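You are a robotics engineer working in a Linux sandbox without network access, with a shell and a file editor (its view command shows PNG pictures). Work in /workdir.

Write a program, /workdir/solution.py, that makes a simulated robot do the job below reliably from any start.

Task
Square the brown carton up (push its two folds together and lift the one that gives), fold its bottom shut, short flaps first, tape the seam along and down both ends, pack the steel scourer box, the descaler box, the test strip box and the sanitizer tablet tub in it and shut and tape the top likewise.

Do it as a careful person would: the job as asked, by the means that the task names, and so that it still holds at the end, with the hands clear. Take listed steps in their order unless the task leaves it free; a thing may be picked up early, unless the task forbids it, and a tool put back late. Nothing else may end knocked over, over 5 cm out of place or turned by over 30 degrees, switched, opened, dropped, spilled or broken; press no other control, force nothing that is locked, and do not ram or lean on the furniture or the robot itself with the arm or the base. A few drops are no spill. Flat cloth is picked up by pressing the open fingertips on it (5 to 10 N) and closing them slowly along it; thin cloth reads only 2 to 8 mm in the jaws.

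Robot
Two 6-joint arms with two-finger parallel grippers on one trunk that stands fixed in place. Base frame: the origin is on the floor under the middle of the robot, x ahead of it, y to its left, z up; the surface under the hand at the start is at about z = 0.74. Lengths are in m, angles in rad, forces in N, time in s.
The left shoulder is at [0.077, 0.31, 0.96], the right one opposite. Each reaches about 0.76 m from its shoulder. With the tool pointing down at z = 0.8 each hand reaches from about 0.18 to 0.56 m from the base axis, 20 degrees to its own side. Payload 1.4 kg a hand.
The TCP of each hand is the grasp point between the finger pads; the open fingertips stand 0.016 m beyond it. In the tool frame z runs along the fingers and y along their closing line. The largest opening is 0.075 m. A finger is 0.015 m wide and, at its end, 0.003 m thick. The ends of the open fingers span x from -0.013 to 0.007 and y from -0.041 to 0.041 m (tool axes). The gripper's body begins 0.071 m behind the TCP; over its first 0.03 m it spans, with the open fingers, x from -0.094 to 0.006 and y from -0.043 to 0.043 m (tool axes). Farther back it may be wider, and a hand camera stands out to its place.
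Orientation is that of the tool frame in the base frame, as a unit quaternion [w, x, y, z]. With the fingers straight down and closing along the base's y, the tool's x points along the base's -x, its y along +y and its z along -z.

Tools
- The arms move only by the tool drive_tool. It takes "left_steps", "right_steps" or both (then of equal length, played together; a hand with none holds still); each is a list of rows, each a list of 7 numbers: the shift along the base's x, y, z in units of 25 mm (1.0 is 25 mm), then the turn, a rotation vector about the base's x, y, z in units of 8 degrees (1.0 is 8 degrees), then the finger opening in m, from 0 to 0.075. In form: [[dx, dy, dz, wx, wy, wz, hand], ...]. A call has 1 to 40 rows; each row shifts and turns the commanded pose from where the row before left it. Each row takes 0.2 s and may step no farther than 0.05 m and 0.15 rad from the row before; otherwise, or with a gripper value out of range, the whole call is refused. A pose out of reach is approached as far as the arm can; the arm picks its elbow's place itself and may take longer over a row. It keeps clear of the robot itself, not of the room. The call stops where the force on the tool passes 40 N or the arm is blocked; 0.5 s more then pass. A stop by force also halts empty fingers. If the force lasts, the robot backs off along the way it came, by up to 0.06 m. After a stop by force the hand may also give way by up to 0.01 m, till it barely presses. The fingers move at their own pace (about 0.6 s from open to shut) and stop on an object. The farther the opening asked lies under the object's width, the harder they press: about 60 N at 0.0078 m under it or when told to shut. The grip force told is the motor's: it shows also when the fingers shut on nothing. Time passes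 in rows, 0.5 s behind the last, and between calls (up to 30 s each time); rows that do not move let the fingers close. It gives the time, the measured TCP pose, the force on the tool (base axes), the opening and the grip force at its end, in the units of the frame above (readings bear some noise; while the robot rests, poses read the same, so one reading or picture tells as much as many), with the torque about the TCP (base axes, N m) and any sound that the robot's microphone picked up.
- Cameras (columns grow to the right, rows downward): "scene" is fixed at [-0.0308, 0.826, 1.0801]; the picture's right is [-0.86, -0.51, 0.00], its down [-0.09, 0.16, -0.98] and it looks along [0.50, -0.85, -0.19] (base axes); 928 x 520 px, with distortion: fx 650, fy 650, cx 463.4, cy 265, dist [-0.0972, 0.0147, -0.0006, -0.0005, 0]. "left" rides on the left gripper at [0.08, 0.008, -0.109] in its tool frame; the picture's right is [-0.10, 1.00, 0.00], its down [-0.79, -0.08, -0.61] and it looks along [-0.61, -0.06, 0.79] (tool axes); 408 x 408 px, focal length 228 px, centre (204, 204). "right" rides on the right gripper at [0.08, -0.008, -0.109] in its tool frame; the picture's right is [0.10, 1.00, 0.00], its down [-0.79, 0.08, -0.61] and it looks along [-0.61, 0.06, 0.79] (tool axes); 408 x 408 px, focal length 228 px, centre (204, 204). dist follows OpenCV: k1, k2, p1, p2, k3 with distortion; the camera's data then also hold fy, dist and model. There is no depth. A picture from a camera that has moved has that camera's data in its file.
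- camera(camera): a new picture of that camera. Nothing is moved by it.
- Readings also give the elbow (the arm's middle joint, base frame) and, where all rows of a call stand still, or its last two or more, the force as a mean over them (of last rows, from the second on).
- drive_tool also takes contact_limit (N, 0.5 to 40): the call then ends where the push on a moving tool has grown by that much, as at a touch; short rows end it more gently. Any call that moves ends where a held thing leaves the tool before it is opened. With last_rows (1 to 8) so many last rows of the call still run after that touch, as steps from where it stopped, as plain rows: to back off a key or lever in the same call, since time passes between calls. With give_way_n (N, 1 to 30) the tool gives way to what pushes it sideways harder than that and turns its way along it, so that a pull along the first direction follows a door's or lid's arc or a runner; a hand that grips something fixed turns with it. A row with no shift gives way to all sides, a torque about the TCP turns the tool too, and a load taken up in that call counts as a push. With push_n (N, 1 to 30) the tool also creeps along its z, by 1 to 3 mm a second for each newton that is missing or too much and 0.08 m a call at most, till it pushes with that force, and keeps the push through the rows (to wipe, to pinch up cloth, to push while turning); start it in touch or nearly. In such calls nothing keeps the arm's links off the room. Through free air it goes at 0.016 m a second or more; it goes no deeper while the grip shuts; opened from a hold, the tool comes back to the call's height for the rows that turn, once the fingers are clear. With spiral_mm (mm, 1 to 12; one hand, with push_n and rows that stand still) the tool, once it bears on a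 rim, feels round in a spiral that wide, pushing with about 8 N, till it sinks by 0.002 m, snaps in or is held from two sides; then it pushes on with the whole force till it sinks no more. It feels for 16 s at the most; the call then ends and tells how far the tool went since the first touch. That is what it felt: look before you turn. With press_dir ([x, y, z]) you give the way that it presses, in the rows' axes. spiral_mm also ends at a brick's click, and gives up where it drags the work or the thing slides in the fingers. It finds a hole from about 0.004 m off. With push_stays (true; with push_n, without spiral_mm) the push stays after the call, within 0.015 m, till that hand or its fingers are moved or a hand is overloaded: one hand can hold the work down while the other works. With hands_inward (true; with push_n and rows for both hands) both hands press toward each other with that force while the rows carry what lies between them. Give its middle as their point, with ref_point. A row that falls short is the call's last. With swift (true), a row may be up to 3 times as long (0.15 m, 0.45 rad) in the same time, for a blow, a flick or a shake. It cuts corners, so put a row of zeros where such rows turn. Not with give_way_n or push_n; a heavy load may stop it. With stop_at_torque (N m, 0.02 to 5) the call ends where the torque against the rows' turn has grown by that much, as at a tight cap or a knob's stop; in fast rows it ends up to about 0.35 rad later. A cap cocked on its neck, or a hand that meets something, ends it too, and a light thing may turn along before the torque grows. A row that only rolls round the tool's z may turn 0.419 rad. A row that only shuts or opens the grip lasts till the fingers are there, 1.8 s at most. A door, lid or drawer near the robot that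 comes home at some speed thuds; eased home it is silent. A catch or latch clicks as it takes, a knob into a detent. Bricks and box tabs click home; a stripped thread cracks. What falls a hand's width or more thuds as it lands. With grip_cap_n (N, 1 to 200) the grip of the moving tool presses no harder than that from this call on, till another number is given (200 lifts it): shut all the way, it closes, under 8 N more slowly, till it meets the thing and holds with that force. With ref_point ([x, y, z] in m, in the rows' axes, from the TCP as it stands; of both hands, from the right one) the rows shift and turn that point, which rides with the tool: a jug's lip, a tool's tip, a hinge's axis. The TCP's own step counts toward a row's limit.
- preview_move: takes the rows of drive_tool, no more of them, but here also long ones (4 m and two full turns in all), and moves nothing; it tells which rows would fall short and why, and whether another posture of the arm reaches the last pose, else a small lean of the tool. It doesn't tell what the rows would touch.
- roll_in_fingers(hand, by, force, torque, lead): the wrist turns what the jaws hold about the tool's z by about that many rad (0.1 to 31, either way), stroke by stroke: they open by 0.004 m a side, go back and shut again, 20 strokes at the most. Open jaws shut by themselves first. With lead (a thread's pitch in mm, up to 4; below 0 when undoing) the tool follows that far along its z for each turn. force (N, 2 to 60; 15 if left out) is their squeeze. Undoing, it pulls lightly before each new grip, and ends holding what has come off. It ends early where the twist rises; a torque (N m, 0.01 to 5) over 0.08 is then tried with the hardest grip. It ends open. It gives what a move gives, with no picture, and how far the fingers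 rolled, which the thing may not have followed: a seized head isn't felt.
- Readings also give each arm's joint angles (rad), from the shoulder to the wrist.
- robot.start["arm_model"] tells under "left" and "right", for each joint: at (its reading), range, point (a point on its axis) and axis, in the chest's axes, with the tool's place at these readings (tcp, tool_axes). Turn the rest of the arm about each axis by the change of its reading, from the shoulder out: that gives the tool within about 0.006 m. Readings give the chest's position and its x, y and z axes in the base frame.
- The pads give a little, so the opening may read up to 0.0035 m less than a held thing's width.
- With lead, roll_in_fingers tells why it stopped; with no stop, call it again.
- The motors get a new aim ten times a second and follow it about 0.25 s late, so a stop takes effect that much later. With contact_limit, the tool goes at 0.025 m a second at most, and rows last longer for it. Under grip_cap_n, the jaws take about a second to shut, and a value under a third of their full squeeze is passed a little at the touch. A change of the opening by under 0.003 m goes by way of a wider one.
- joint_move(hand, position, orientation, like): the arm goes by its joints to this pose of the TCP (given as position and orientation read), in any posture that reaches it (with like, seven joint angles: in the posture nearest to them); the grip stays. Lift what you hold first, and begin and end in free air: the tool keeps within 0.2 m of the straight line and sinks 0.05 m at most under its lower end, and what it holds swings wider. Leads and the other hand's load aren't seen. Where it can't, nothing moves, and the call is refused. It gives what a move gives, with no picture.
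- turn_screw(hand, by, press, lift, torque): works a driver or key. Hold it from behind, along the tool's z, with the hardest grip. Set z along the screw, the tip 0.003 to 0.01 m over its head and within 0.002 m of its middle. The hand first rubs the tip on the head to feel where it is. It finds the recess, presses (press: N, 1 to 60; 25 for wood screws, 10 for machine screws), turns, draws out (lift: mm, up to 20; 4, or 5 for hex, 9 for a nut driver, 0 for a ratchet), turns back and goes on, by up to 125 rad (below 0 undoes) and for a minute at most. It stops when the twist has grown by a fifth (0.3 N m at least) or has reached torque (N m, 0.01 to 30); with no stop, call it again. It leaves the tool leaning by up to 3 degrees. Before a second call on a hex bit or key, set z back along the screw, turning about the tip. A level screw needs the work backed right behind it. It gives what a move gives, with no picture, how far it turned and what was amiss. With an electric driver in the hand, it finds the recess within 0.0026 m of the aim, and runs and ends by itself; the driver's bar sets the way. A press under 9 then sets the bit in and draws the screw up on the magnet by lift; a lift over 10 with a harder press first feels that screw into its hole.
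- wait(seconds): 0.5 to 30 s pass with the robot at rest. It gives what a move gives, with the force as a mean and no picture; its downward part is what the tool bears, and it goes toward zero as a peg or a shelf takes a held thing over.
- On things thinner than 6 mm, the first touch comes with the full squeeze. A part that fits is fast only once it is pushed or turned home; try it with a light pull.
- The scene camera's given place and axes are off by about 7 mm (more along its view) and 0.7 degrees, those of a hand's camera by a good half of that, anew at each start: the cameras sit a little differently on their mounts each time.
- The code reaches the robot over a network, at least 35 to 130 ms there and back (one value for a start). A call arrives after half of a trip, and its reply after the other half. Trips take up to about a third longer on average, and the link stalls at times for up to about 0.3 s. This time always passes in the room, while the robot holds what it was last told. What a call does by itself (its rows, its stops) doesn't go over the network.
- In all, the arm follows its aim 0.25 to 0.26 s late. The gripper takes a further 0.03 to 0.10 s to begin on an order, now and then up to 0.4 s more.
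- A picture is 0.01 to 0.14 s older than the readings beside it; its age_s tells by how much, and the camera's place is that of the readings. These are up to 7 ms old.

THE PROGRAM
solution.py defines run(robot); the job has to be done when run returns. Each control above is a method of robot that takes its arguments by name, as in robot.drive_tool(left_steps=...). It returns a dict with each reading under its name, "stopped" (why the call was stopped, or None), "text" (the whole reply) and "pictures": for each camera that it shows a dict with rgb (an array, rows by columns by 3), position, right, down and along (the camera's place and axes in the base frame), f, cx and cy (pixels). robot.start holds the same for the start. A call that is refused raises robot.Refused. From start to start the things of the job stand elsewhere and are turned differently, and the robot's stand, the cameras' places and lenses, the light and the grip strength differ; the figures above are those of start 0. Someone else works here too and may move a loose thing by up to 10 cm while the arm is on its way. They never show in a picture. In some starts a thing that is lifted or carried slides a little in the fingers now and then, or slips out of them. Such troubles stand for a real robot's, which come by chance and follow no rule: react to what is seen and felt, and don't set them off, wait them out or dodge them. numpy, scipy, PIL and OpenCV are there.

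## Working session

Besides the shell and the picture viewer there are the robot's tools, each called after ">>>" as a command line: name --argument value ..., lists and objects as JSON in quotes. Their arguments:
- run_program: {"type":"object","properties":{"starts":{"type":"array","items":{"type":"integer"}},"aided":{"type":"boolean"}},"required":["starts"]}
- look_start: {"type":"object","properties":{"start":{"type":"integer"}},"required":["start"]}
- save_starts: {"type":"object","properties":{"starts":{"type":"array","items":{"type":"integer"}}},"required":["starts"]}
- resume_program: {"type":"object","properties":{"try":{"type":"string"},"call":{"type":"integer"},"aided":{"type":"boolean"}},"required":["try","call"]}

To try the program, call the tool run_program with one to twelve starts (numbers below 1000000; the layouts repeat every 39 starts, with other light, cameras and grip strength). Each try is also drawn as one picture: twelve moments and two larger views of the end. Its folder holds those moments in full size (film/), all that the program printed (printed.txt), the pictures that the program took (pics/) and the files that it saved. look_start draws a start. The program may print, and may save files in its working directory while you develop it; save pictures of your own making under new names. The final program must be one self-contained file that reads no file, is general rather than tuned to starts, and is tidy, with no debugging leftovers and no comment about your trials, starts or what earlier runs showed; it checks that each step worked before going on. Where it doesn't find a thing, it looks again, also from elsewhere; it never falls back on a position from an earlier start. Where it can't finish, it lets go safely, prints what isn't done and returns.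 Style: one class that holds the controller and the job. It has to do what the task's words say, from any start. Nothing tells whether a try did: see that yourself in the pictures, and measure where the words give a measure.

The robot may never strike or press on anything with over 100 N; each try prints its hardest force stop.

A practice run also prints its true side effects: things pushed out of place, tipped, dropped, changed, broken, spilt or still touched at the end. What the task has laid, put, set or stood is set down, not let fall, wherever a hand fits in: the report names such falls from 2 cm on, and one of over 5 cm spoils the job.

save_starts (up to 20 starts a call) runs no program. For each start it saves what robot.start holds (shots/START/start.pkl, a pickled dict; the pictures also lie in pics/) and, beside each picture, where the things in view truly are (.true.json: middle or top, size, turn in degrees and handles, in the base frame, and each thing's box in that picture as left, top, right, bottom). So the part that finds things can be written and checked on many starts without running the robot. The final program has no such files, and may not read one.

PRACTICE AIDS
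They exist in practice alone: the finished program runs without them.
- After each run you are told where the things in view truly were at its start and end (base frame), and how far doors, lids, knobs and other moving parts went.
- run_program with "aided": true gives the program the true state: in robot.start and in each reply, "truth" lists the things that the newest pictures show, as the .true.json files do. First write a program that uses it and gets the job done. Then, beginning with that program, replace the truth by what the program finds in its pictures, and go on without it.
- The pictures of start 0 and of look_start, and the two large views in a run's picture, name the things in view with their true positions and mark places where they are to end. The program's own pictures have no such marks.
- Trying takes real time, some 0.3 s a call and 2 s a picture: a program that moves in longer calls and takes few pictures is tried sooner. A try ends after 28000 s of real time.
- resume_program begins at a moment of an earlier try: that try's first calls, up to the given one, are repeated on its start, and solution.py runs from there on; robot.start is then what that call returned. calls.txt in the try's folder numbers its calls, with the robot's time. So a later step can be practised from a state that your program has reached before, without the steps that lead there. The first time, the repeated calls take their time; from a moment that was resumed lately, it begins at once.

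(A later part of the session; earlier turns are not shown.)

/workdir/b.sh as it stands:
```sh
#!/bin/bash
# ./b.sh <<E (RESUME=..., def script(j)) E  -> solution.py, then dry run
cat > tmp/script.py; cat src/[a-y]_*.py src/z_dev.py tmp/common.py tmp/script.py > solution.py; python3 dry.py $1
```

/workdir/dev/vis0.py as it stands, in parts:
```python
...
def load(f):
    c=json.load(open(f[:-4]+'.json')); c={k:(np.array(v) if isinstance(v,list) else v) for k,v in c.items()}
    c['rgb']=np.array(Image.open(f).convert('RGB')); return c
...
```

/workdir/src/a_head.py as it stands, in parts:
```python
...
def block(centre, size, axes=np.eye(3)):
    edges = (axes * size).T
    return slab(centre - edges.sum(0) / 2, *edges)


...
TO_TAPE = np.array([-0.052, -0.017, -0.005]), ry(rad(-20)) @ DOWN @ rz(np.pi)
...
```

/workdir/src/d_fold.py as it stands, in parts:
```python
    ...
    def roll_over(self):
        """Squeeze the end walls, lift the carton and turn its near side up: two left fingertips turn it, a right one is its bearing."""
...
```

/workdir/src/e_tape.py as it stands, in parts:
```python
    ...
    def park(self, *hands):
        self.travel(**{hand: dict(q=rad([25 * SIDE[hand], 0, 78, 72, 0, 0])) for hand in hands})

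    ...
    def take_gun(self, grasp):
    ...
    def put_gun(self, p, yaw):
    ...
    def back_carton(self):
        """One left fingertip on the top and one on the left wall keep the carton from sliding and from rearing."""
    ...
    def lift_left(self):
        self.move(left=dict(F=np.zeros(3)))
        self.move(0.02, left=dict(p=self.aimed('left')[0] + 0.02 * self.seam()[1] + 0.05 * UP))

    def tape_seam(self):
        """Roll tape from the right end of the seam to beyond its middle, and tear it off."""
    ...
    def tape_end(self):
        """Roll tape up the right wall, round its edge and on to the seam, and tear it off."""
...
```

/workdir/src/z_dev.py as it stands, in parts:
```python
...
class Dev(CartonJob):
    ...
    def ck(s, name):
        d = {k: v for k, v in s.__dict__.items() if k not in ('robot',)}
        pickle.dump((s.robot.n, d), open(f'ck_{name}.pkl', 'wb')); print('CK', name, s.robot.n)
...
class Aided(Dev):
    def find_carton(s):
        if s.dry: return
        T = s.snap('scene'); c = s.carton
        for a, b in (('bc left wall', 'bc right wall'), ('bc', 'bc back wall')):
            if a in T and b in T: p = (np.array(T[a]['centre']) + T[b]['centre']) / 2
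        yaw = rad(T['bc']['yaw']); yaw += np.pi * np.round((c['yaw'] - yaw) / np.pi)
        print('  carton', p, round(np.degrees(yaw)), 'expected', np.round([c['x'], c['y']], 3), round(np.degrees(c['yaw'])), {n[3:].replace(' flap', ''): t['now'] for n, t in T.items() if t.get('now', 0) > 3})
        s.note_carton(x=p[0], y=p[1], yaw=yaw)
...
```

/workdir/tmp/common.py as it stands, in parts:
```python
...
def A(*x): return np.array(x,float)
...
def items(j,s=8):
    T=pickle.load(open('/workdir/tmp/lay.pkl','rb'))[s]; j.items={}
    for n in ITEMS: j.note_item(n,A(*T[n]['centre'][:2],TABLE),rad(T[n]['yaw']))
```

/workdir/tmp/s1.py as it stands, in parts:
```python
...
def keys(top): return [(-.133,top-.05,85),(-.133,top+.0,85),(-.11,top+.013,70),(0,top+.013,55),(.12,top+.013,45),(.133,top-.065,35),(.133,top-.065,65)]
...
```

```bash
cd /workdir; cat src/c_see.py src/d_fold.py
```

```text
    # ------------------------------------------------------------------ cameras and calibration

    def look(self, hand):
        """A picture of a hand's camera, with the camera's place in the tool and in the room."""
        view = dict(self.robot.camera(camera=hand)['pictures'][hand], hand=hand, joints=self.read_joints(hand))
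        p, R, _ = forward(hand, view['joints'])
        view['mount'] = R.T @ (view['position'] - p), R.T @ np.c_[view['right'], view['down'], view['along']]
        view['eye'] = self.eye(view)
        return view

    def mounted(self, view, errors):
        place, axes = view['mount']
        return place + axes @ errors[9:12], axes @ turn(errors[12:15])

    def eye(self, view, errors=None):
        errors = self.errors[view['hand']] if errors is None else errors
        p, R = self.place(view['hand'], view['joints'], errors=errors)
        place, axes = self.mounted(view, errors)
        return p + R @ place, R @ axes

    def own_hand(self, view):
        """Mask of the open gripper in its own camera's picture."""
        shape = HAND_OUTLINE if view['hand'] == 'right' else HAND_OUTLINE * [-1, 1] + [407, 0]
        mask = cv2.fillPoly(np.zeros(view['rgb'].shape[:2], np.uint8), [np.int32(shape)], 1)
        return cv2.dilate(mask, np.ones((9, 9), np.uint8))

    def fit_eye(self, view, slabs, reaches):
        """The camera pose that lays the blocks' silhouette on the picture's brown, and how well that fits."""
        score, hidden = brownness(view['rgb']), self.own_hand(view)
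        position, axes = view['eye']
        shift = np.zeros(6)

        def shifted(x):
            return position + x[:3], turn(x[3:]) @ axes

        for reach in reaches:
            places, normals, pixels = outline(view, slabs, shifted(shift))
            if len(places) < 30:
                return None
            offsets, found = find_edges(score, hidden, pixels, normals, reach)
            if found.sum() < 30:
                return None
            points, normals = on_edges(slabs, places[found]), normals[found]
            seen = pixels[found] + normals * offsets[found, None]
            leeway = np.repeat([0.03 if reach < 10 else 0.003, 0.1], 3)
            fit = least_squares(lambda x: np.r_[((project(view, points, shifted(x)) - seen) * normals).sum(1), x / leeway],
                                shift, loss='cauchy' if reach < 20 else 'soft_l1', f_scale=max(0.7, reach / 6))
            shift = fit.x
        if np.median(np.abs(fit.fun[:-6])) > 0.3:
            return None
        spread = np.linalg.inv(fit.jac.T @ fit.jac) / 2 + np.diag(np.repeat([0.0007, 0.002], 3) ** 2)
        return shifted(shift), np.linalg.cholesky(np.linalg.inv(spread)).T

    def adjust(self, sightings, fingertips, flat):
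        """Fit both arms' errors and the flat carton's pose to all sightings of it and of the fingertips."""
        leeway = np.r_[np.tile(np.r_[[0.012] * 3, [0.04] * 3, [0.03] * 3, 0.004, 0.004, 0.006, [0.007] * 3], 2), 0.1, 0.1, 0.3]
        prior = np.r_[np.zeros(30), flat]

        def misfit(x):
            errors, parts = dict(zip(SIDE, x[:30].reshape(2, 15))), []
            for view, then, (position, axes), weight in sightings:
                back = rz(then[2] - x[32])
                p, R = self.eye(view, errors[view['hand']])
                p = back @ (p - [x[30], x[31], 0]) + [then[0], then[1], 0]
                parts.append(weight @ np.r_[p - position, turn_vector(back @ R @ axes.T)])
            for view, pixels in fingertips:
                points = TIP_POINTS * [1, -SIDE[view['hand']], 1]
                parts.append((project(view, points, self.mounted(view, errors[view['hand']])) - pixels).ravel() / 0.8)
            for hand, joints in self.first_joints.items():
                parts.append((self.place(hand, joints, errors=errors[hand])[0] - forward(hand, joints)[0]) / [0.004, 0.004, 0.003])
            return np.concatenate([*parts, (x - prior) / leeway])

        fit = least_squares(misfit, np.r_[self.errors['left'], self.errors['right'], flat], x_scale=leeway, loss='soft_l1', f_scale=2)
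        self.errors = dict(zip(SIDE, fit.x[:30].reshape(2, 15)))
        self.cov = np.linalg.inv(fit.jac.T @ fit.jac)
        return fit.x[30:], np.linalg.norm(fit.fun[:6 * len(sightings)].reshape(-1, 6), axis=1)

    # ------------------------------------------------------------------ the carton

    def model(self, **changes):
        return carton_model(**{**self.carton, **changes})

    def note_carton(self, **changes):
        """Keep the carton's state, and a block round it for the arms to keep clear of."""
        self.carton.update(changes)
        axes = rz(self.carton['yaw'])
        corners = self.model().reshape(-1, 3) @ axes
        self.obstacles['carton'] = [block(axes @ (corners.max(0) + corners.min(0)) / 2, np.ptp(corners, axis=0), axes)]

    def carton_axes(self):
        """The middle of the walls, the direction along the long walls to the right, and the one away from the robot."""
        return self.model()[::3].mean((0, 1)), heading(self.carton['yaw']), heading(self.carton['yaw'] + np.pi / 2)

    def outward(self, hand, point):
        return unit((point - arm_base(hand)) * [1, 1, 0])

    def square_up(self):
        """Push the folds together, lift the one that gives and bend it well past square, since the card springs back."""
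        flat, u, v = self.carton_axes()
        first = np.array([*flat[:2], self.carton['yaw']])
        last = self.free_spot(0.14, 0.145, first, (0.03, 0.06, 0.3))
        #        angle, share of the shift, push along the rising wall
        stages = ((2, 0, 7), (2, 0, 17), (7, 0, 17), (12, 0, 16), (22, 0, 13), (35, 0, 9), (50, 0, 7), (60, 0, 7), (65, 0.5, 7), (70, 1, 7),
                  (80, 1, 6), (92, 1, 6), (103, 1, 7), (113, 1, 7), (123, 1, 7), (131, 1, 7), (120, 1, 2), (107, 1, 2), (95, 1, 2))

        def plan(along, *lean):
            left, right = [], []
            for angle, share, push in stages:
                x, y, yaw = first + share * (last - first)
                u, v, t = heading(yaw), heading(yaw + np.pi / 2), rad(angle)
                fold = np.array([x, y, TABLE]) + along * v - (0.205 - 0.085 * share) * u
                wall, way = np.cos(t) * u + np.sin(t) * UP, np.cos(t) * UP - np.sin(t) * u
                force = (0.6 + 1.5 * min(angle / 60, 1)) * (1 if push > 2 else 0.25) * way - push * wall
                middle = fold + (LENGTH * u + WIDTH * wall) / 2 - along * v
                there = self.model(x=middle[0], y=middle[1], yaw=yaw, corner=t)
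                swing, tilt = blend(lean[6:], min(angle / 90, 1))
                R = rz(yaw + np.pi / 2 + rad(swing)) @ ry(-rad(tilt)) @ rx(rad(20)) @ DOWN
                right.append(dict(p=fold + (LENGTH - 0.013) * u + WIDTH * wall + 0.004 * UP, R=R, w=OPEN, at=OUTER_TIP, F=force))
                gone = len(right) > 12
                left.append(dict(p=fold + (0.07 * UP - 0.2 * u if gone else (0.012 * share - 0.002) * UP - 0.003 * u), w=0, at=TIP, avoid=there,
                                 R=pointing(u, *blend(lean[:6], share)), F=(-0.9 * (force @ u) * u - 3 * (1 - share) * UP) * (not gone)))
            return dict(left=left, right=right)

        paths = self.planned(plan, [0, 55, 20, 0, 50, 20, 0, 0, 5, 0, 5], [0.015, 10, 25, 40, 10, 25, 40, 8, 12, 8, 12], but=['carton', *ITEMS])
        left, right = paths['left'][0], paths['right'][0]
        rest = np.zeros(3)
        outside = (right['p'] + 0.028 * u) * [1, 1, 0] + TABLE * UP
        self.travel(left=dict(left, p=left['p'] - 0.004 * u + 0.05 * UP, F=rest), right=dict(right, p=outside + 0.045 * UP, F=rest))
        self.move(0.005, left=dict(p=left['p'] - 0.004 * u - 0.004 * UP, at=TIP), right=dict(p=outside - 0.006 * UP, at=OUTER_TIP))
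        lift = self.pose('right', OUTER_TIP)[0][2] - TABLE + 0.0115
        self.move(0.005, left=dict(F=-3 * UP, at=TIP), right=dict(p=outside - 0.012 * u + lift * UP, at=OUTER_TIP))
        self.settle('right', within=0.0007)
        self.move(0.004, right=dict(p=outside - 0.032 * u + lift * UP, at=OUTER_TIP))
        self.move(right=dict(F=-7 * u, at=OUTER_TIP))
        for hand, to in (('left', left), ('right', right)):
            found = (self.pose(hand, to['at'])[0] - to['p']) * [1, 1, hand == 'right']
            for point in paths[hand]:
                point['p'] = point['p'] + found
        self.follow(paths, 1, 3, step=0.005)
        self.follow(paths, 3, 16, step=0.01)
        self.reply = self.robot.wait(seconds=8)
        self.follow(paths, 16)
        self.move(0.008, right=dict(p=paths['right'][-1]['p'] + 0.015 * heading(last[2]) + 0.035 * UP, F=rest, at=OUTER_TIP))
        self.note_carton(x=last[0], y=last[1], yaw=last[2], corner=np.pi / 2)

    def roll_over(self):
        """Squeeze the end walls, lift the carton and turn its near side up: two left fingertips turn it, a right one is its bearing."""
        middle, u, v = self.carton_axes()
        roll = self.carton['roll']
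        first = np.array([*middle[:2], self.carton['yaw']])
        last = self.free_spot(0.16, 0.16, WORK_SPOT, (0.05, 0.06, 0.25))
        low, high = middle[2], TABLE + 0.185
        down = self.model(roll=roll - np.pi / 2)[::3].mean((0, 1))[2]
        #        height, share of the way, turn, gap, squeeze
        stages = ((low + 0.06, 0, 0, 0.04, 0), (low, 0, 0, 0.02, 0), (low, 0, 0, 0, 0), (low, 0, 0, 0, 8), (low + 0.03, 0, 0, 0, 8),
                  (high - 0.015, 0.1, 15, 0, 8), (high, 0.5, 45, 0, 8), (high - 0.005, 1, 75, 0, 8), (down + 0.02, 1, 90, 0, 8),
                  (down, 1, 90, 0, 8), (down, 1, 90, 0, 0), (down, 1, 90, 0.025, 0), (down + 0.04, 1, 75, 0.05, 0))

        def plan(cone, start, *bearing):
            left, right = [], []
            for height, share, turned, gap, squeeze in stages:
                x, y, yaw = first + share * (last - first)
                u, v, p = heading(yaw), heading(yaw + np.pi / 2), np.array([x, y, height])
                lean = np.sin(rad(start - turned)) * v - np.cos(rad(start - turned)) * UP
                there = self.model(x=x, y=y, yaw=yaw, roll=roll - rad(turned))
                there += (height - there[::3].mean((0, 1))[2]) * UP * (squeeze > 0)
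                left.append(dict(p=p - (END + gap) * u, R=frame(np.cos(rad(cone)) * u + np.sin(rad(cone)) * lean, lean), w=0.06, at=TIP,
                                 F=squeeze * u, avoid=there))
                right.append(dict(p=p + (END + gap) * u, R=pointing(-u, *blend(bearing, turned / 90)), w=0, at=TIP, F=-squeeze * u, avoid=there))
            return dict(left=left, right=right)

        paths = self.planned(plan, [35, 50] + [35, -45, 0] * 2, [8, 25] + [15, 15, 30] * 2, but=['carton'])
        self.travel(**{h: path[0] for h, path in paths.items()})
        self.follow(paths, 1, 2)
        self.follow(paths, 2, 4, step=0.008)
        self.follow(paths, 4, 9, step=0.02)
        self.follow(paths, 9, 12, step=0.008)
        self.follow(paths, 12)
        self.note_carton(x=last[0], y=last[1], yaw=last[2], roll=roll - np.pi / 2)

    def upper_end(self):
        return 'top' if np.cos(self.carton['roll']) > 0 else 'bottom'

    def fold_short_flaps(self, furthest):
        """One hand each bends the short flaps in, well past level, so that they stay about level."""
        middle, u, v = self.carton_axes()
        end = self.upper_end()
        #        angle, gap, push
        stages = ((0, 0.03, 0), (0, 0, 0), (20, 0, 2.5), (45, 0, 5), (75, 0, 4.5), (105, 0, 4.5), (furthest - 20, 0, 4), (furthest, 0, 4),
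                  (120, 0, 2), (90, 0, 0), (75, 0.03, 0), (70, 0.1, 0))
        models = [self.model(**{end: pairs(0, angle + 3)}) for angle, _, _ in stages]

        def plan(*lean):
            paths = {}
            for hand, ends in zip(SIDE, np.reshape(lean, (2, 6))):
                inward, paths[hand] = SIDE[hand] * u, []
                for (angle, gap, push), there in zip(stages, models):
                    flap, face = np.cos(rad(angle)) * UP + np.sin(rad(angle)) * inward, np.sin(rad(angle)) * UP - np.cos(rad(angle)) * inward
                    p = middle + (HEIGHT / 2 - 0.004) * UP - (END - BOARD / 2) * inward + 0.052 * flap + (BOARD / 2 + gap) * face
                    paths[hand].append(dict(p=p, R=pointing(inward, *blend(ends, angle / furthest)), w=0, at=TIP, F=-push * face, avoid=there))
            return paths

        paths = self.planned(plan, [35, 0, 0, 75, 0, 0] * 2, [25, 40, 60, 20, 40, 60] * 2, but=['carton'])
        self.travel(**{h: path[0] for h, path in paths.items()})
        self.follow(paths, 1, 8)
        self.reply = self.robot.wait(seconds=5)
        self.follow(paths, 8)
        self.note_carton(**{end: pairs(0, 90)})

    def fold_long_flaps(self):
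        """The left hand bends the far flap in, the right hand the near one, just opposite each other."""
        middle, u, v = self.carton_axes()
        end = self.upper_end()
        #        angle, gap, push
        stages = ((0, 0.025, 0), (0, 0, 0), (10, 0, 5), *((angle, 0, 5.5) for angle in (20, 30, 40, 50, 62, 75, 89)), (70, 0, 2), (53, 0, 0), (50, 0.035, 0))
        models = [self.model(**{end: pairs(angle + 3, 90)}) for angle, _, _ in stages]

        def plan(along, *lean):
            paths = {}
            for hand, ends in zip(SIDE, np.reshape(lean, (2, 6))):
                inward, paths[hand] = -SIDE[hand] * v, []
                for (angle, gap, push), there in zip(stages, models):
                    flap, face = np.cos(rad(angle)) * UP + np.sin(rad(angle)) * inward, np.sin(rad(angle)) * UP - np.cos(rad(angle)) * inward
                    p = middle + HEIGHT / 2 * UP + along * u - (FLANK - BOARD / 2) * inward + 0.06 * flap + (BOARD / 2 + gap) * face
                    paths[hand].append(dict(p=p, R=pointing(SIDE[hand] * u, *blend(ends, angle / 90)), w=0, at=TIP, way=-face, avoid=there,
                                            F=-push * (face + 0.2 * min(1, (90 - angle) / 25) * flap)))
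            return paths

        paths = self.planned(plan, [-0.02, 45, -50, 0, 50, -20, 0, 45, -60, 0, 50, -30, 0], [0.02] + [25, 40, 60, 20, 40, 60] * 2, but=['carton'])
        self.travel(**{h: path[0] for h, path in paths.items()})
        self.follow(paths, 1, 2)
        self.settle(*SIDE, within=0.003, tries=2)
        self.push(paths, 2, 10)
        self.reply = self.robot.wait(seconds=5)
        self.follow(paths, 10)
        self.note_carton(**{end: pairs(50, 90)})

    def turn_round(self):
        """Turn the shut carton by half a turn on the table: two fingertips push it round at opposite corners."""
        left_to_turn = np.pi
        while left_to_turn > rad(6):
            middle, _, _ = self.carton_axes()
            yaw, height = self.carton['yaw'], self.obstacles['carton'][0][:, 2].max() - 0.022
            #           place of the fingertip on the carton, direction of its push
            contacts = [(rz(k * np.pi) @ place, rz(k * np.pi) @ way) for k in (0, 1)
                        for place, way in (([0.085, -FLANK, 0], [0, 1, 0]), ([END, 0.052, 0], [-1, 0, 0]))]
            facing = [(yaw + np.arctan2(-way[1], -way[0])) % (2 * np.pi) for _, way in contacts]
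            place, way = contacts[np.argmin(facing)]
            stroke = min(left_to_turn, rad(127) - min(facing))
            shares = (0, 0, 0, 0.17, 0.33, 0.5, 0.67, 0.83, 1, 1, 1)
            offsets = ((0.02, 0.05), (0.02, 0), *[(0, 0)] * 7, (0.015, 0), (0.02, 0.05))
            models = [self.model(yaw=yaw + share * stroke) for share in shares]

            def plan(*lean):
                paths = {}
                for hand, ends in zip(SIDE, np.reshape(lean, (2, 6))):
                    paths[hand] = []
                    for share, (gap, lift), there in zip(shares, offsets, models):
                        axes = SIDE[hand] * rz(yaw + share * stroke)
                        p = np.r_[middle[:2], height + lift] + axes @ (place - gap * way)
                        paths[hand].append(dict(p=p, R=pointing(self.outward(hand, p), *blend(ends, share)), w=0, at=TIP,
                                                F=0.7 * (gap == 0) * axes @ way, avoid=there))
                return paths

            paths = self.planned(plan, [60, 0, 0] * 4, [20, 40, 50] * 4, but=['carton'])
            self.travel(**{h: path[0] for h, path in paths.items()})
            self.follow(paths, 1)
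            self.note_carton(yaw=yaw + stroke)
            self.find_carton()
            left_to_turn -= self.carton['yaw'] - yaw
        self.note_carton(yaw=self.carton['yaw'] - np.pi)
```

```bash
cd /workdir; cat src/e_tape.py src/f_pack.py src/z_dev.py tmp/common.py tmp/script.py; cat dry.py
```

```text
    # ------------------------------------------------------------------ the tape gun

    def park(self, *hands):
        self.travel(**{hand: dict(q=rad([25 * SIDE[hand], 0, 78, 72, 0, 0])) for hand in hands})

    def note_gun(self, p, yaw):
        self.gun = p, yaw
        self.obstacles['gun'] = gun_slabs(p, yaw)

    def over_gun(self, grasp, p, yaw, back):
        point, R = grasp
        return dict(p=p + rz(yaw) @ (point - back * R[:, 2]), R=rz(yaw) @ R)

    def take_gun(self, grasp):
        self.find_gun()
        self.travel(right=dict(self.over_gun(grasp, *self.gun, 0.07), w=0.06))
        self.move(0.015, right=self.over_gun(grasp, *self.gun, 0))
        self.settle('right', within=0.0015, tries=3)
        self.move(rows=3, right=dict(w=0))
        if abs(self.reply['right_width'] - HANDLE_WIDTH) > 0.004:
            raise Failed("the tape gun's handle is not in the fingers")
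        point, R = self.grasp = grasp
        self.payload['right'] = GUN_WEIGHT, R.T @ (GUN_MIDDLE - point)
        self.held['right'] = np.c_[(GUN_BALLS[:, :3] - point) @ R, GUN_BALLS[:, 3]]
        del self.obstacles['gun']
        self.move(0.01, right=dict(p=self.aimed('right')[0] + 0.05 * UP))

    def put_gun(self, p, yaw):
        down = self.over_gun(self.grasp, p, yaw, 0)
        self.travel(right=dict(down, p=down['p'] + 0.05 * UP))
        self.move(0.008, right=dict(down, p=down['p'] - 0.002 * UP))
        self.payload['right'], self.held['right'] = (0.0, np.zeros(3)), np.zeros((0, 4))
        self.move(rows=3, right={})
        self.move(rows=3, right=dict(w=0.06))
        self.note_gun(p, yaw)
        self.move(0.02, right=self.over_gun(self.grasp, p, yaw, 0.08))

    def seam(self):
        """The middle of the shut flaps' upper face, and the direction along the seam to the left."""
        middle, u, _ = self.carton_axes()
        return middle + (HEIGHT + BOARD) / 2 * UP, -u

    def rolling(self, along, height, push=(0, 0), steep=82):
        """The waypoint that has the gun's roller there, measured from the seam's middle, pushing along the seam and down."""
        top, way = self.seam()
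        point, R = self.grasp
        c, s = np.cos(rad(steep)), np.sin(rad(steep))
        gun = np.c_[-c * way - s * UP, c * UP - s * way, np.cross(UP, way)]
        return dict(p=top + along * way + height * UP, R=gun @ R, at=R.T @ (ROLLER - point), F=push[0] * way - push[1] * UP)

    def hold_flaps(self):
        """Two left fingertips press the long flaps shut near their left end."""
        top, way = self.seam()
        end = self.upper_end()
        #        height, push, flap angle, opening
        stages = ((0.075, 0, 53, 0.066), (0.043, 0, 56, 0.066), (0.026, 6, 69, 0.05), (0.012, 8, 81, 0.042), (-0.001, 9, 91, 0.04))
        models = [self.model(**{end: pairs(angle, 90)}) for _, _, angle, _ in stages]

        def plan(dip, swing):
            return dict(left=[dict(p=top + 0.09 * way + height * UP, R=pointing(-way, dip, swing), w=opening, at=TIP, F=-push * UP, way=-UP, avoid=there)
                              for (height, push, _, opening), there in zip(stages, models)])

        paths = self.planned(plan, [45, 0], [4, 5], but=['carton'])
        self.travel(left=paths['left'][0])
        self.follow(paths, 1, 2)
        if self.push(paths, 2, within=0.004) > 0.01:
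            raise Failed('the long flaps do not go down')
        self.note_carton(**{end: pairs(90, 90)})

    def back_carton(self):
        """One left fingertip on the top and one on the left wall keep the carton from sliding and from rearing."""
        top, way = self.seam()
        there = self.model()
        wall_tip = TIP + [0, OPEN / 2, 0]

        def plan(swing, tilt):
            R = turn(rad(tilt) * way) @ pointing(-way, 73, swing, -90)
            corner = top + END * way - OPEN * abs(R[2, 1]) * UP
            return dict(left=[dict(p=corner + gap * way + lift * UP, R=R, w=OPEN, at=wall_tip, avoid=there)
                              for gap, lift in ((0.015, 0.055), (0.015, 0.004), (0, 0))])

        paths = self.planned(plan, [0, 0], [5, 15], but=['carton'])
        self.travel(left=paths['left'][0])
        self.follow(paths, 1, step=0.008)
        self.move(left=dict(F=-5 * UP, at=TIP - [0, OPEN / 2, 0]))

    def lift_left(self):
        self.move(left=dict(F=np.zeros(3)))
        self.move(0.02, left=dict(p=self.aimed('left')[0] + 0.02 * self.seam()[1] + 0.05 * UP))

    def tape_seam(self):
        """Roll tape from the right end of the seam to beyond its middle, and tear it off."""
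        r = ROLLER_RADIUS
        self.travel(right=self.rolling(-0.115, 0.05))
        self.move(0.008, right=[self.rolling(-0.115, r), self.rolling(-0.115, r, (0, 7.5))])
        for along in (-0.08, -0.035, 0.015):
            self.move(0.006, right=self.rolling(along, r, (0.5, 7.5)))
        self.move(0.01, right=[self.rolling(0.015, r), self.rolling(0.01, 0.04)])
        self.move(0.02, right=self.rolling(-0.08, 0.07))

    def tape_end(self):
        """Roll tape up the right wall, round its edge and on to the seam, and tear it off."""
        r, way = ROLLER_RADIUS, self.seam()[1]
        self.travel(right=self.rolling(-END - r - 0.03, -0.065))
        self.move(0.008, right=self.rolling(-END - r, -0.065))
        #        along the seam, height, push along the seam and down
        stages = ((-END - r, -0.065, 7, 0), (-END - r, -0.035, 7, 0), (-END - r, -0.001, 7, 0), (-END - r + 0.004, 0.011, 3, 0),
                  (-END + 0.004, r, 0.5, 1), (-END + 0.008, r, 0.5, 7.5), (-END + 0.05, r, 0.5, 7.5), (-END + 0.05, r, 0, 0))
        for along, height, *push in stages:
            self.move(0.006, right=self.rolling(along, height, push), left=dict(F=-0.9 * push[0] * way - 5 * UP, at=TIP))
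        self.move(0.015, right=[self.rolling(-END + 0.04, 0.05), self.rolling(-END - 0.04, 0.07)])

    # ------------------------------------------------------------------ packing

    def note_item(self, name, p, yaw):
        self.items[name] = p, yaw
        self.obstacles[name] = [block(p + ITEMS[name][2] / 2 * UP, ITEMS[name], rz(yaw))]

    def plan_carry(self, name, hand, goal, goal_yaw, rim):
        """The best way for this hand to take the item from where it stands down to the goal, and its worst shortfall."""
        length, width, height = ITEMS[name]
        start, start_yaw = self.items[name]
        walls, round_ = self.model(), length == width
        if round_:
            start_yaw = np.arctan2(*self.outward(hand, start)[1::-1])

        def plan(tilt, shift, tip, lean_from, swing_from, lean_to, swing_to):
            def grip(p, yaw, tilt, lean, lift, opening):
                return dict(p=p + (shift * (not round_)) * heading(yaw) + (max(height - 0.012, 0.02) + lift) * UP, w=opening, avoid=walls,
                            R=rz(yaw) @ rx(rad(lean)) @ ry(-rad(tilt)) @ DOWN, spare=0.002, apart=True)

            first, last = start_yaw + turns[0] + rad(swing_from) * round_, goal_yaw + turns[1] + rad(swing_to)
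            return {hand: [grip(start, first, tilt, lean_from, lift, min(OPEN, width + 0.022)) for lift in (0.07, 0)] +
                          [grip(goal, last, tilt + tip, lean_to, lift, width + 0.006) for lift in (rim + 0.025, rim / 2, 0)]}

        best = None, np.inf
        for turns in itertools.product((0,) if round_ else (0, np.pi), (0, np.pi)):
            x, worst = self.choose(plan, [12, 0, 0, 0, 0, 0, 0], [15, 0.008, 4, 6, 50, 6, 6], but=['carton', name], tries=2)
            if worst < best[1]:
                best = plan(*x)[hand], worst
        return best

    def carry_item(self, name, hand, path, goal, goal_yaw):
        size = ITEMS[name]
        over, at, above, _, down = path
        self.travel(**{hand: over})
        self.move(0.012, **{hand: at})
        self.settle(hand, within=0.002, tries=2)
        self.move(rows=4, **{hand: dict(w=size[1] - 0.006)})
        print('   grip', self.reply[hand + '_width'], self.reply[hand + '_gripper_force'], self.reply[hand + '_wrist_force'])
        if self.reply[hand + '_width'] < size[1] - 0.005:
            raise Failed(f'the {name} is not in the fingers')
        corners = (self.obstacles.pop(name)[0] - at['p']) @ at['R']
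        self.held[hand] = np.c_[corners + 0.3 * (corners.mean(0) - corners), np.full(8, 0.012)]
        self.move(0.015, **{hand: dict(p=over['p'])})
        print('   lifted', self.reply[hand + '_width'], self.reply[hand + '_wrist_force'], self.pose(hand)[0] - self.aimed(hand)[0])
        self.travel(**{hand: dict(above, w=self.opening[hand])})
        self.move(0.02, **{hand: dict(p=down['p'] + 0.06 * UP)})
        self.settle(hand, within=0.002, tries=2)
        self.move(0.008, **{hand: dict(p=down['p'] + 0.002 * UP)})
        self.st('   down', hand)
        self.move(rows=3, **{hand: dict(w=down['w'])})
        self.held[hand] = np.zeros((0, 4))
        self.note_item(name, goal, goal_yaw)
        self.move(0.02, **{hand: dict(p=above['p'])})

    def pack_item(self, name):
        """Set the item down in its quarter of the carton. One that the right hand cannot take there is fetched nearer by the left."""
        middle, u, v = self.carton_axes()
        along, across = BERTHS[name]
        berth = np.r_[middle[:2], TABLE + 2 * BOARD] + along * u + across * v, self.carton['yaw']
        for hand in ('right', 'left'):
            path, worst = self.plan_carry(name, hand, *berth, HEIGHT + FLAP)
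            if worst < 0.9:
                self.carry_item(name, hand, path, *berth)
                self.park(hand)
                return True
        spot = self.relay_spot(name)
        path, worst = self.plan_carry(name, 'left', *spot, 0.04)
        if worst > 1:
            raise Failed(f'the {name} is out of reach')
        self.carry_item(name, 'left', path, *spot)
        self.park('left')

    def relay_spot(self, name):
        """A free place on the table that both hands reach."""
        spots = np.array([(x, y, TABLE + 0.03, 0.05) for x in np.arange(0.26, 0.46, 0.01) for y in np.arange(-0.1, 0.12, 0.01)])
        room = gaps(spots, self.slabs(name, 'table'))
        far = np.max([np.linalg.norm((spots[:, :3] - arm_base(hand))[:, :2], axis=1) for hand in SIDE], 0)
        spot = spots[np.argmax(4 * np.minimum(room, 0.035) - np.maximum(far, 0.42)), :3] * [1, 1, 0] + TABLE * UP
        return spot, rad(25)

import pickle, os, sys, traceback, time
np.set_printoptions(precision=4, suppress=True, linewidth=200)
class Spy:
    def __init__(s, r, n): s.r = r; s.n = n; s.start = r.start; s.Refused = r.Refused; s.last = []
    def __getattr__(s, k):
        def f(**kw):
            o = getattr(s.r, k)(**kw); s.n += 1
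            if k == 'camera': s.last.append(o)
            else:
                s.last = []
                extra = [l for l in o['text'].split('\n') if not l.startswith(('left_', 'right_', 't:', 'chest', 'stops so far', 'stopped in', 'left joints', 'right joints'))]
                if extra or o['stopped']: print('  >>', s.n, o['stopped'] or '', *extra)
            return o
        return f
class Dev(CartonJob):
    dry = False
    def ck(s, name):
        d = {k: v for k, v in s.__dict__.items() if k not in ('robot',)}
        pickle.dump((s.robot.n, d), open(f'ck_{name}.pkl', 'wb')); print('CK', name, s.robot.n)
    def snap(s, *cams, keys=()):
        for c in cams: s.robot.camera(camera=c)
        print('  pic', s.robot.n, end=' ')
        T = s.things()
        print(*[f"{n}" + (str(t.get('centre')) if 'now' not in t else '') + ''.join(f' {t[k]}' for k in ('now', 'yaw', 'tilt') if k in t) + ';' for n, t in sorted(T.items()) if any(k in n + '$' for k in keys)])
        return T
    def things(s): return {t['name'].replace('brown carton', 'bc'): t for o in s.robot.last for t in o.get('truth', [])}
    def st(s, tag, *hands, at=(0, 0, 0)):
        for h in hands:
            p, R = s.pose(h, at); p1, R1 = s.aimed(h, at)
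            print(tag, h[0], s.robot.n, np.round(p, 3), 'e', np.round((p - p1) * 1e3).astype(int), np.round(np.degrees(turn_vector(R @ R1.T)), 1), 'F', s.reply[h + '_wrist_force'], 'w', s.reply[h + '_width'])
    def choose(s, plan, usual, *a, **k):
        t = time.time(); x, worst = CartonJob.choose(s, plan, usual, *a, **k); name = plan.__qualname__.split('.')[1]
        if name != 'travel' or worst > .8: print('  plan', name, *(['%.3g' % v for v in x] if name != 'travel' else []), '| %.2f %.1fs' % (worst, time.time() - t), s.why(plan(*x), k.get('but', a[1] if len(a) > 1 else ())) if worst > .6 else '')
        return x, worst
    def why(s, paths, but):
        out = []; balls = {h: s.balls(h, s.aim[h], s.opening[h]) for h in SIDE}
        for k, step in enumerate(zip(*paths.values())):
            for h, to in zip(paths, step):
                a = to['q'] if 'q' in to else s.solve(h, to['p'], to['R'], to.get('at', np.zeros(3)))[0]
                b = balls[h] = s.balls(h, a, to.get('w', s.opening[h])); l = np.r_[np.maximum(LOW + .16 - a, a + .16 - HIGH), .55 - a[2]] / .15
                out.append((l.max(), f'{h[0]}{k} J{l.argmax() + 1}')); w = np.maximum(b[:, 4], to.get('spare', -1))
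                for n, sl in [*s.obstacles.items(), *([('avoid', to['avoid'])] if 'avoid' in to else [])]:
                    if n not in but: l = (w - gaps(b, np.array(sl))) / np.maximum(w, .008); out.append((l.max(), f'{h[0]}{k} {n[:8]} b{l.argmax()}'))
            d = cdist(balls['left'][:, :3], balls['right'][:, :3]) - balls['right'][:, 3] - balls['left'][:, 3:4]; out.append((1 - d.min() / .025, f'{k} arms'))
        return '; '.join('%s %.1f' % (n, v) for v, n in sorted(out)[::-1][:3])
class Aided(Dev):
    def find_carton(s):
        if s.dry: return
        T = s.snap('scene'); c = s.carton
        for a, b in (('bc left wall', 'bc right wall'), ('bc', 'bc back wall')):
            if a in T and b in T: p = (np.array(T[a]['centre']) + T[b]['centre']) / 2
        yaw = rad(T['bc']['yaw']); yaw += np.pi * np.round((c['yaw'] - yaw) / np.pi)
        print('  carton', p, round(np.degrees(yaw)), 'expected', np.round([c['x'], c['y']], 3), round(np.degrees(c['yaw'])), {n[3:].replace(' flap', ''): t['now'] for n, t in T.items() if t.get('now', 0) > 3})
        s.note_carton(x=p[0], y=p[1], yaw=yaw)
    def find_gun(s):
        if s.dry: return
        T = s.snap('scene', 'right')
        if 'red tape gun' in T: t = T['red tape gun']; print('  gun', t['centre'], t['yaw'], 'expected', s.gun); s.note_gun(np.array(t['centre']), rad(t['yaw']))
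    def free_spot(s, a, b, usual, spread): return np.array(usual, float)
def Rx(d): return rx(rad(d))
def Ry(d): return ry(rad(d))
def Rz(d): return rz(rad(d))
def run(robot):
    n = 0; d = None
    if RESUME: n, d = pickle.load(open('/workdir/runs/%s/ck_%s.pkl' % RESUME, 'rb'))
    j = JOB(Spy(robot, n))
    if d: j.__dict__.update(d); j.reply = robot.start if 'left_position' in robot.start else j.reply
    try: script(j)
    except Exception: print(traceback.format_exc()[-400:])
JOB = Aided
def cal(j,s=8): j.errors=pickle.load(open('/workdir/tmp/err.pkl','rb'))[s]
def A(*x): return np.array(x,float)
def aimcam(j,h,target,eye,spins=range(-180,180,10)):
    """tool pose with camera at eye looking at target (target 17 deg off the tool axis)"""
    best=None; d=unit(np.array(target)-eye)
    for s in spins:
        R=frame(d,A(0.01,0.02,-1))@Rz(s)@Ry(15); a,m=j.solve(h,eye,R,A(.08,0,-.109))
        tip=j.place(h,a,TIP)[0]
        sc=min(m,.3)-.1*abs(a[5])-10*max(0,.81-tip[2])
        if m>.02 and (best is None or sc>best[0]): best=sc,a
    return best[1]
def tr(j,cam='scene',flaps='bottom'):
    j.robot.camera(camera=cam); T=j.things(); g=T.get('red tape gun',{})
    print('   T',*[f"{k[3]}{T[k]['centre']}" for k in ('bc right wall','bc left wall') if k in T],T['bc']['yaw'],T['bc']['tilt'],'gun',g.get('centre'),g.get('handles'),g.get('yaw'),g.get('tilt'))
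def items(j,s=8):
    T=pickle.load(open('/workdir/tmp/lay.pkl','rb'))[s]; j.items={}
    for n in ITEMS: j.note_item(n,A(*T[n]['centre'][:2],TABLE),rad(T[n]['yaw']))
RESUME=('045_start8','turned')
def script(j):
    spot=j.gun; items(j); j.obstacles['leaflet']=[block(A(.769,-.245,.87),[.193,.42,.265])]
    j.park('left'); j.take_gun(TO_TAPE); j.tape_seam(); j.find_carton()
    j.back_carton(); j.tape_end(); j.lift_left(); j.put_gun(*spot); j.find_carton(); j.ck('taped')
    for k in range(2): j.roll_over(); j.find_carton()
    j.park('left','right'); j.ck('upright')
    for n in ITEMS:
        if not j.pack_item(n): j.pack_item(n)
        j.snap('scene',keys=[n])
    j.ck('packed')
import os; os.environ["OPENBLAS_NUM_THREADS"]="1"
# kinematic dry run of solution.py: hands go exactly where they are aimed
import pickle,sys,os,io,contextlib,numpy as np
G={}; exec(compile(open('/workdir/solution.py').read(),'solution.py','exec'),G); os.chdir('/workdir/tmp')
class Any(dict):
    def __missing__(s,k): return {'now':90.,'centre':[.39,-.25,.8],'yaw':-90,'tilt':0}
def gripped():
    f=sys._getframe()
    while f:
        if f.f_code.co_name=='take_gun': return .022
        if 'size' in f.f_locals and 'item' in f.f_code.co_name: return f.f_locals['size'][1]
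        f=f.f_back
    return 0.
class Fake:
    Refused=RuntimeError; n=0; rows=0; low={'left':(9,0),'right':(9,0)}
    def __init__(s): s.start=pickle.load(open('/workdir/shots/%s/start.pkl'%(sys.argv[1] if len(sys.argv)>1 else 8),'rb'))
    def state(s):
        o=dict(s.start,stopped=None,text='t:')
        for h,sd in G['SIDE'].items():
            a=J.aim[h]; g=-sd; o[h+'_joint angles']=[g*a[0],a[1],0,a[2],a[3],np.pi/2-g*a[4],g*a[5]]; o[h+'_width']=max(J.opening[h],gripped())
            m=min((a-G['LOW']).min(),(G['HIGH']-a).min(),a[2]-.35)
            if m<s.low[h][0]: s.low[h]=(round(m,2),J.robot.n,np.degrees(a).round())
        return o
    def drive_tool(s,**k): s.n+=1; s.rows+=max(len(v) for n,v in k.items() if 'steps' in n); return s.state()
    def wait(s,**k): return s.state()
    def camera(s,camera): return s.start
r=Fake(); n=0; d=None
if G['RESUME']: n,d=pickle.load(open('/workdir/runs/%s/ck_%s.pkl'%G['RESUME'],'rb'))
J=G['JOB'](G['Spy'](r,n)); J.things=lambda: Any(); J.dry=True; J.ck=lambda n: 0
if d: J.__dict__.update(d)
try:
    J.st=lambda *a,**k: 0; J.snap=lambda *a,**k: Any(); G["script"](J)
    print('dry ok',r.n,'calls',round(r.rows*.2+r.n*.6),'s',r.low)
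except Exception as e:
    import traceback; print('DRY FAIL',repr(e),[(f.lineno,f.name) for f in traceback.extract_tb(e.__traceback__)][1:4]); L=open('/workdir/solution.py').read().split('\n'); print(L[[f for f in traceback.extract_tb(e.__traceback__) if f.name=='script'][0].lineno-1][:160])
```

View /workdir/start0/pics/000_scene.png

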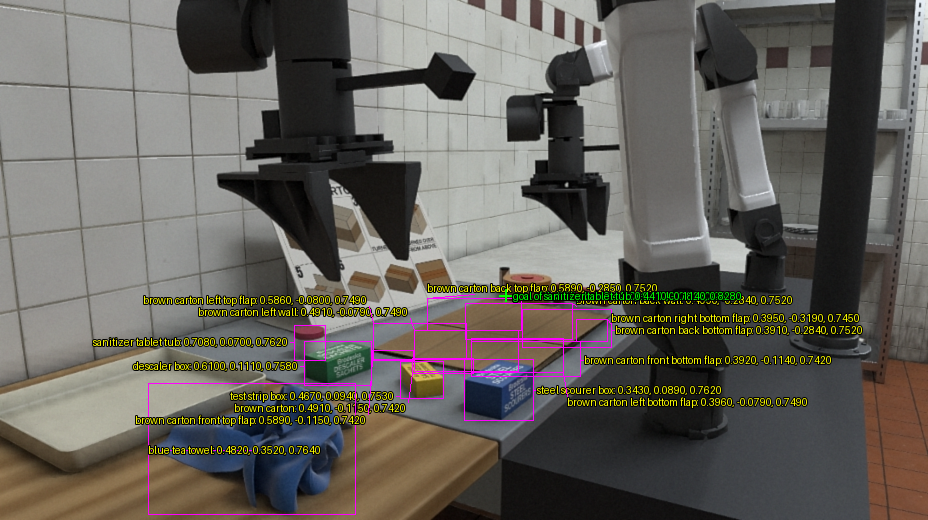

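```bash
cd /workdir; cat tmp/lays.py; python3 - <<'E'
import pickle,numpy as np
L=pickle.load(open('tmp/lay.pkl','rb'))
print(L[8].keys())
for s in range(39):
    T=L[s]
    print(s, np.round(T['m'][:2],2), round(T['yaw']), end=' | ')
    for n in ['steel scourer box','descaler box','test strip box','sanitizer tablet tub','red tape gun']:
        if n in T: print('%.2f,%.2f,%d'%(*T[n]['centre'][:2],T[n].get('yaw',0)),end=' | ')
        else: print('-',end=' | ')
    print()
E
```

```text
import pickle,numpy as np,cv2,json,glob
L=pickle.load(open('tmp/lay.pkl','rb'))
S=200; W,H=300,190
O=np.full((H*7,W*6,3),255,np.uint8)
for s in range(39):
    T=dict(L[s]); 
    for f in glob.glob(f'shots/{s}/pics/*.true.json'):
        for t in json.load(open(f))['things']: T.setdefault(t['name'],t)
    o=np.array([s%6*W,s//6*H])
    def px(p): p=np.array(p); return np.int32(o+np.stack([(.6-p[...,1])*S,(.92-p[...,0])*S],-1))
    def rect(c,sz,yaw,col):
        a=np.radians(yaw); R=np.array([[np.cos(a),np.sin(a)],[-np.sin(a),np.cos(a)]])
        cv2.fillPoly(O,[px(np.array([(-1,-1),(1,-1),(1,1),(-1,1)])*np.array(sz[:2])/2@R+c[:2])],col)
    cv2.rectangle(O,tuple(o),tuple(o+[W,H]),(0,0,0)); rect([.08,0],[.16,1.1],0,(200,200,200))
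    rect(T['m'],[.41,.283],T['yaw'],(120,160,200))
    for n,t in T.items():
        if not isinstance(t,dict) or n.startswith('brown'): continue
        col={'steel':(255,0,0),'desca':(0,160,0),'test ':(0,200,220),'sanit':(200,0,200),'red t':(0,0,255)}.get(n[:5],(90,90,90))
        if 'size' in t and 'centre' in t: rect(t['centre'],t['size'],t.get('yaw',0),col)
        elif 'corners' in t: cv2.fillPoly(O,[px(np.array(t['corners']))],(150,150,150))
        if col==(90,90,90) and s in (0,1,2): print(s,n,t.get('centre'),t.get('size'))
    for y in (.3,-.3): cv2.circle(O,tuple(px([.06,y])),4,(0,0,0),-1)
    cv2.putText(O,str(s),tuple(o+[4,16]),0,.5,(0,0,0))
cv2.imwrite('tmp/a.png',O)
dict_keys(['brown carton', 'steel scourer box', 'brown carton inside', 'descaler box', 'test strip box', 'sanitizer tablet tub', 'brown carton front bottom flap', 'brown carton left bottom flap', 'brown carton back bottom flap', 'brown carton left wall', 'brown carton back wall', 'brown carton front top flap', 'brown carton left top flap', 'brown carton back top flap', 'blue tea towel', 'red tape gun', 'm', 'yaw'])
0 [ 0.49 -0.2 ] -90 | 0.34,0.09,-90 | 0.61,0.11,-96 | 0.47,0.09,-38 | 0.71,0.07,6 | - | 
1 [ 0.37 -0.21] -77 | 0.24,0.11,82 | 0.41,0.08,177 | 0.38,0.17,-10 | 0.57,0.07,130 | 0.40,-0.48,1 | 
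2 [ 0.36 -0.25] -89 | 0.23,0.02,179 | 0.35,0.03,177 | 0.51,0.14,-4 | 0.46,0.03,116 | - | 
3 [ 0.34 -0.25] -90 | 0.19,0.04,178 | 0.37,0.01,173 | 0.31,0.12,-51 | 0.53,0.10,-16 | 0.35,-0.54,0 | 
4 [ 0.35 -0.23] -75 | 0.34,0.06,-89 | 0.47,0.08,40 | 0.35,0.15,7 | 0.65,0.02,12 | - | 
5 [ 0.46 -0.07] -111 | 0.35,0.25,-80 | 0.56,0.27,30 | 0.44,0.22,-99 | 0.75,0.15,171 | - | 
6 [ 0.5  -0.26] -101 | 0.30,0.07,-54 | 0.50,0.05,115 | 0.40,0.02,85 | 0.66,0.04,142 | - | 
7 [ 0.47 -0.15] -73 | 0.31,0.15,62 | 0.52,0.12,162 | 0.41,0.13,142 | 0.68,0.06,50 | - | 
8 [ 0.39 -0.25] -90 | 0.26,0.02,106 | 0.45,0.03,-130 | 0.32,0.12,-21 | 0.56,0.03,-147 | 0.40,-0.54,0 | 
9 [ 0.47 -0.21] -93 | 0.33,0.11,102 | 0.71,0.03,-22 | 0.43,0.11,174 | 0.57,0.12,-48 | - | 
10 [ 0.4  -0.26] -77 | 0.28,0.07,-42 | 0.65,0.04,-126 | 0.39,0.06,65 | 0.53,0.01,95 | 0.42,-0.53,8 | 
11 [ 0.47 -0.15] -95 | 0.38,0.16,97 | 0.58,0.14,-84 | 0.46,0.14,97 | 0.66,0.14,7 | - | 
12 [0.52 0.21] -42 | 0.22,0.34,13 | 0.39,0.51,61 | 0.30,0.45,-29 | 0.52,0.51,132 | - | 
13 [ 0.38 -0.27] -74 | 0.35,0.13,-85 | 0.54,0.03,-72 | 0.36,0.03,152 | 0.71,0.07,91 | 0.52,-0.52,-8 | 
14 [ 0.31 -0.28] -112 | 0.21,0.10,92 | 0.54,-0.01,-128 | 0.30,0.12,84 | 0.31,-0.00,-3 | 0.38,-0.53,-7 | 
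15 [ 0.4  -0.16] -78 | 0.32,0.16,12 | 0.55,0.16,-76 | 0.47,0.13,-100 | 0.67,0.18,74 | - | 
16 [ 0.48 -0.17] -83 | 0.26,-0.06,60 | 0.63,0.11,1 | 0.27,0.12,153 | 0.53,0.15,75 | 0.47,-0.45,5 | 
17 [ 0.34 -0.2 ] -90 | 0.21,0.15,-105 | 0.41,0.14,-129 | 0.30,0.05,168 | 0.51,0.07,114 | 0.35,-0.49,0 | 
18 [ 0.44 -0.2 ] -90 | 0.30,0.08,-1 | 0.59,0.14,5 | 0.41,0.06,-17 | 0.41,0.14,-43 | - | 
19 [ 0.44 -0.15] -70 | 0.32,0.13,-169 | 0.45,0.16,-52 | 0.55,0.15,81 | 0.65,0.14,1 | - | 
20 [ 0.49 -0.21] -123 | 0.30,0.05,-60 | 0.53,0.09,-82 | 0.42,0.09,9 | 0.65,0.08,-148 | - | 
21 [ 0.43 -0.15] -76 | 0.29,0.14,23 | 0.40,0.15,98 | 0.50,0.15,-51 | 0.63,0.13,-74 | - | 
22 [ 0.29 -0.16] -77 | 0.20,0.16,-106 | 0.45,0.14,-146 | 0.35,0.23,-98 | 0.55,0.14,12 | - | 
23 [ 0.38 -0.22] -79 | 0.32,0.07,4 | 0.52,0.10,-98 | 0.42,0.12,-82 | 0.61,0.07,38 | - | 
24 [ 0.37 -0.15] -88 | 0.24,0.13,-89 | 0.41,0.13,-108 | 0.31,0.24,-42 | 0.52,0.14,-122 | 0.40,-0.42,-1 | 
25 [ 0.32 -0.09] -81 | 0.28,0.21,102 | 0.64,0.21,98 | 0.37,0.24,-56 | 0.50,0.18,-10 | 0.41,-0.38,-3 | 
26 [ 0.39 -0.25] -90 | 0.27,0.09,118 | 0.45,0.06,-88 | 0.61,0.01,98 | 0.53,0.04,27 | - | 
27 [ 0.44 -0.3 ] -90 | 0.30,0.07,175 | 0.43,0.03,159 | 0.63,-0.08,-92 | 0.54,-0.05,-108 | 0.45,-0.59,0 | 
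28 [ 0.36 -0.21] -111 | 0.27,0.10,-88 | 0.46,0.08,-89 | 0.35,0.15,-77 | 0.56,0.07,158 | - | 
29 [ 0.5  -0.22] -124 | 0.35,0.10,107 | 0.57,0.10,-128 | 0.47,0.09,-123 | 0.71,0.05,-125 | - | 
30 [ 0.38 -0.16] -74 | 0.25,0.15,-78 | 0.45,0.11,-17 | 0.33,0.16,104 | 0.57,0.17,-141 | - | 
31 [ 0.37 -0.19] -71 | 0.25,0.10,-79 | 0.57,0.13,-99 | 0.37,0.12,144 | 0.47,0.13,78 | - | 
32 [ 0.36 -0.23] -65 | 0.24,0.04,-86 | 0.48,0.04,-20 | 0.36,0.09,67 | 0.63,0.04,-92 | - | 
33 [ 0.39 -0.25] -90 | 0.27,0.10,-12 | 0.61,0.00,-97 | 0.30,-0.01,-1 | 0.51,0.02,163 | 0.40,-0.54,0 | 
34 [ 0.44 -0.3 ] -90 | 0.43,0.07,-10 | 0.53,-0.03,45 | 0.41,-0.04,-2 | 0.67,-0.03,120 | - | 
35 [ 0.3  -0.19] -88 | 0.31,0.16,-58 | 0.54,0.13,-172 | 0.40,0.10,86 | 0.57,0.03,-73 | - | 
36 [ 0.39 -0.23] -77 | 0.34,0.03,-14 | 0.45,0.07,-79 | 0.36,0.14,100 | 0.61,-0.02,17 | - | 
37 [ 0.44 -0.1 ] -66 | 0.34,0.20,70 | 0.49,0.20,-79 | 0.41,0.21,-94 | 0.58,0.11,119 | - | 
38 [ 0.46 -0.25] -96 | 0.25,0.10,-113 | 0.45,0.10,-10 | 0.36,0.06,-94 | 0.46,0.02,-149 | - | 
```

```bash
cd /workdir; ./b.sh <<'E'
RESUME=('045_start8','turned')
def script(j):
    spot=j.gun; items(j); j.obstacles['leaflet']=[block(A(.769,-.245,.87),[.193,.42,.265])]
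    j.park('left'); j.take_gun(TO_TAPE); j.tape_seam(); j.find_carton()
    j.back_carton(); j.tape_end(); j.lift_left(); j.put_gun(*spot); j.find_carton(); j.ck('taped')
    for k in range(2): j.roll_over(); j.find_carton()
    j.park('left','right'); j.ck('upright')
E
```

```text
  plan back_carton 5.42 -26.7 | 0.10 0.0s 
  plan roll_over 31.2 50 29.1 -51.9 20.4 29.7 -42.6 12.9 | 0.05 0.8s 
  plan roll_over 29 41.8 28.6 -42.2 14.4 27.7 -42 17 | 0.46 0.9s 
dry ok 46 calls 113 s {'left': (np.float64(0.17), 161, array([-62.,  50.,  31.,  79.,  27., -82.])), 'right': (np.float64(0.15), 182, array([-34.,  35.,  75.,  79.,  58., -82.]))}
```

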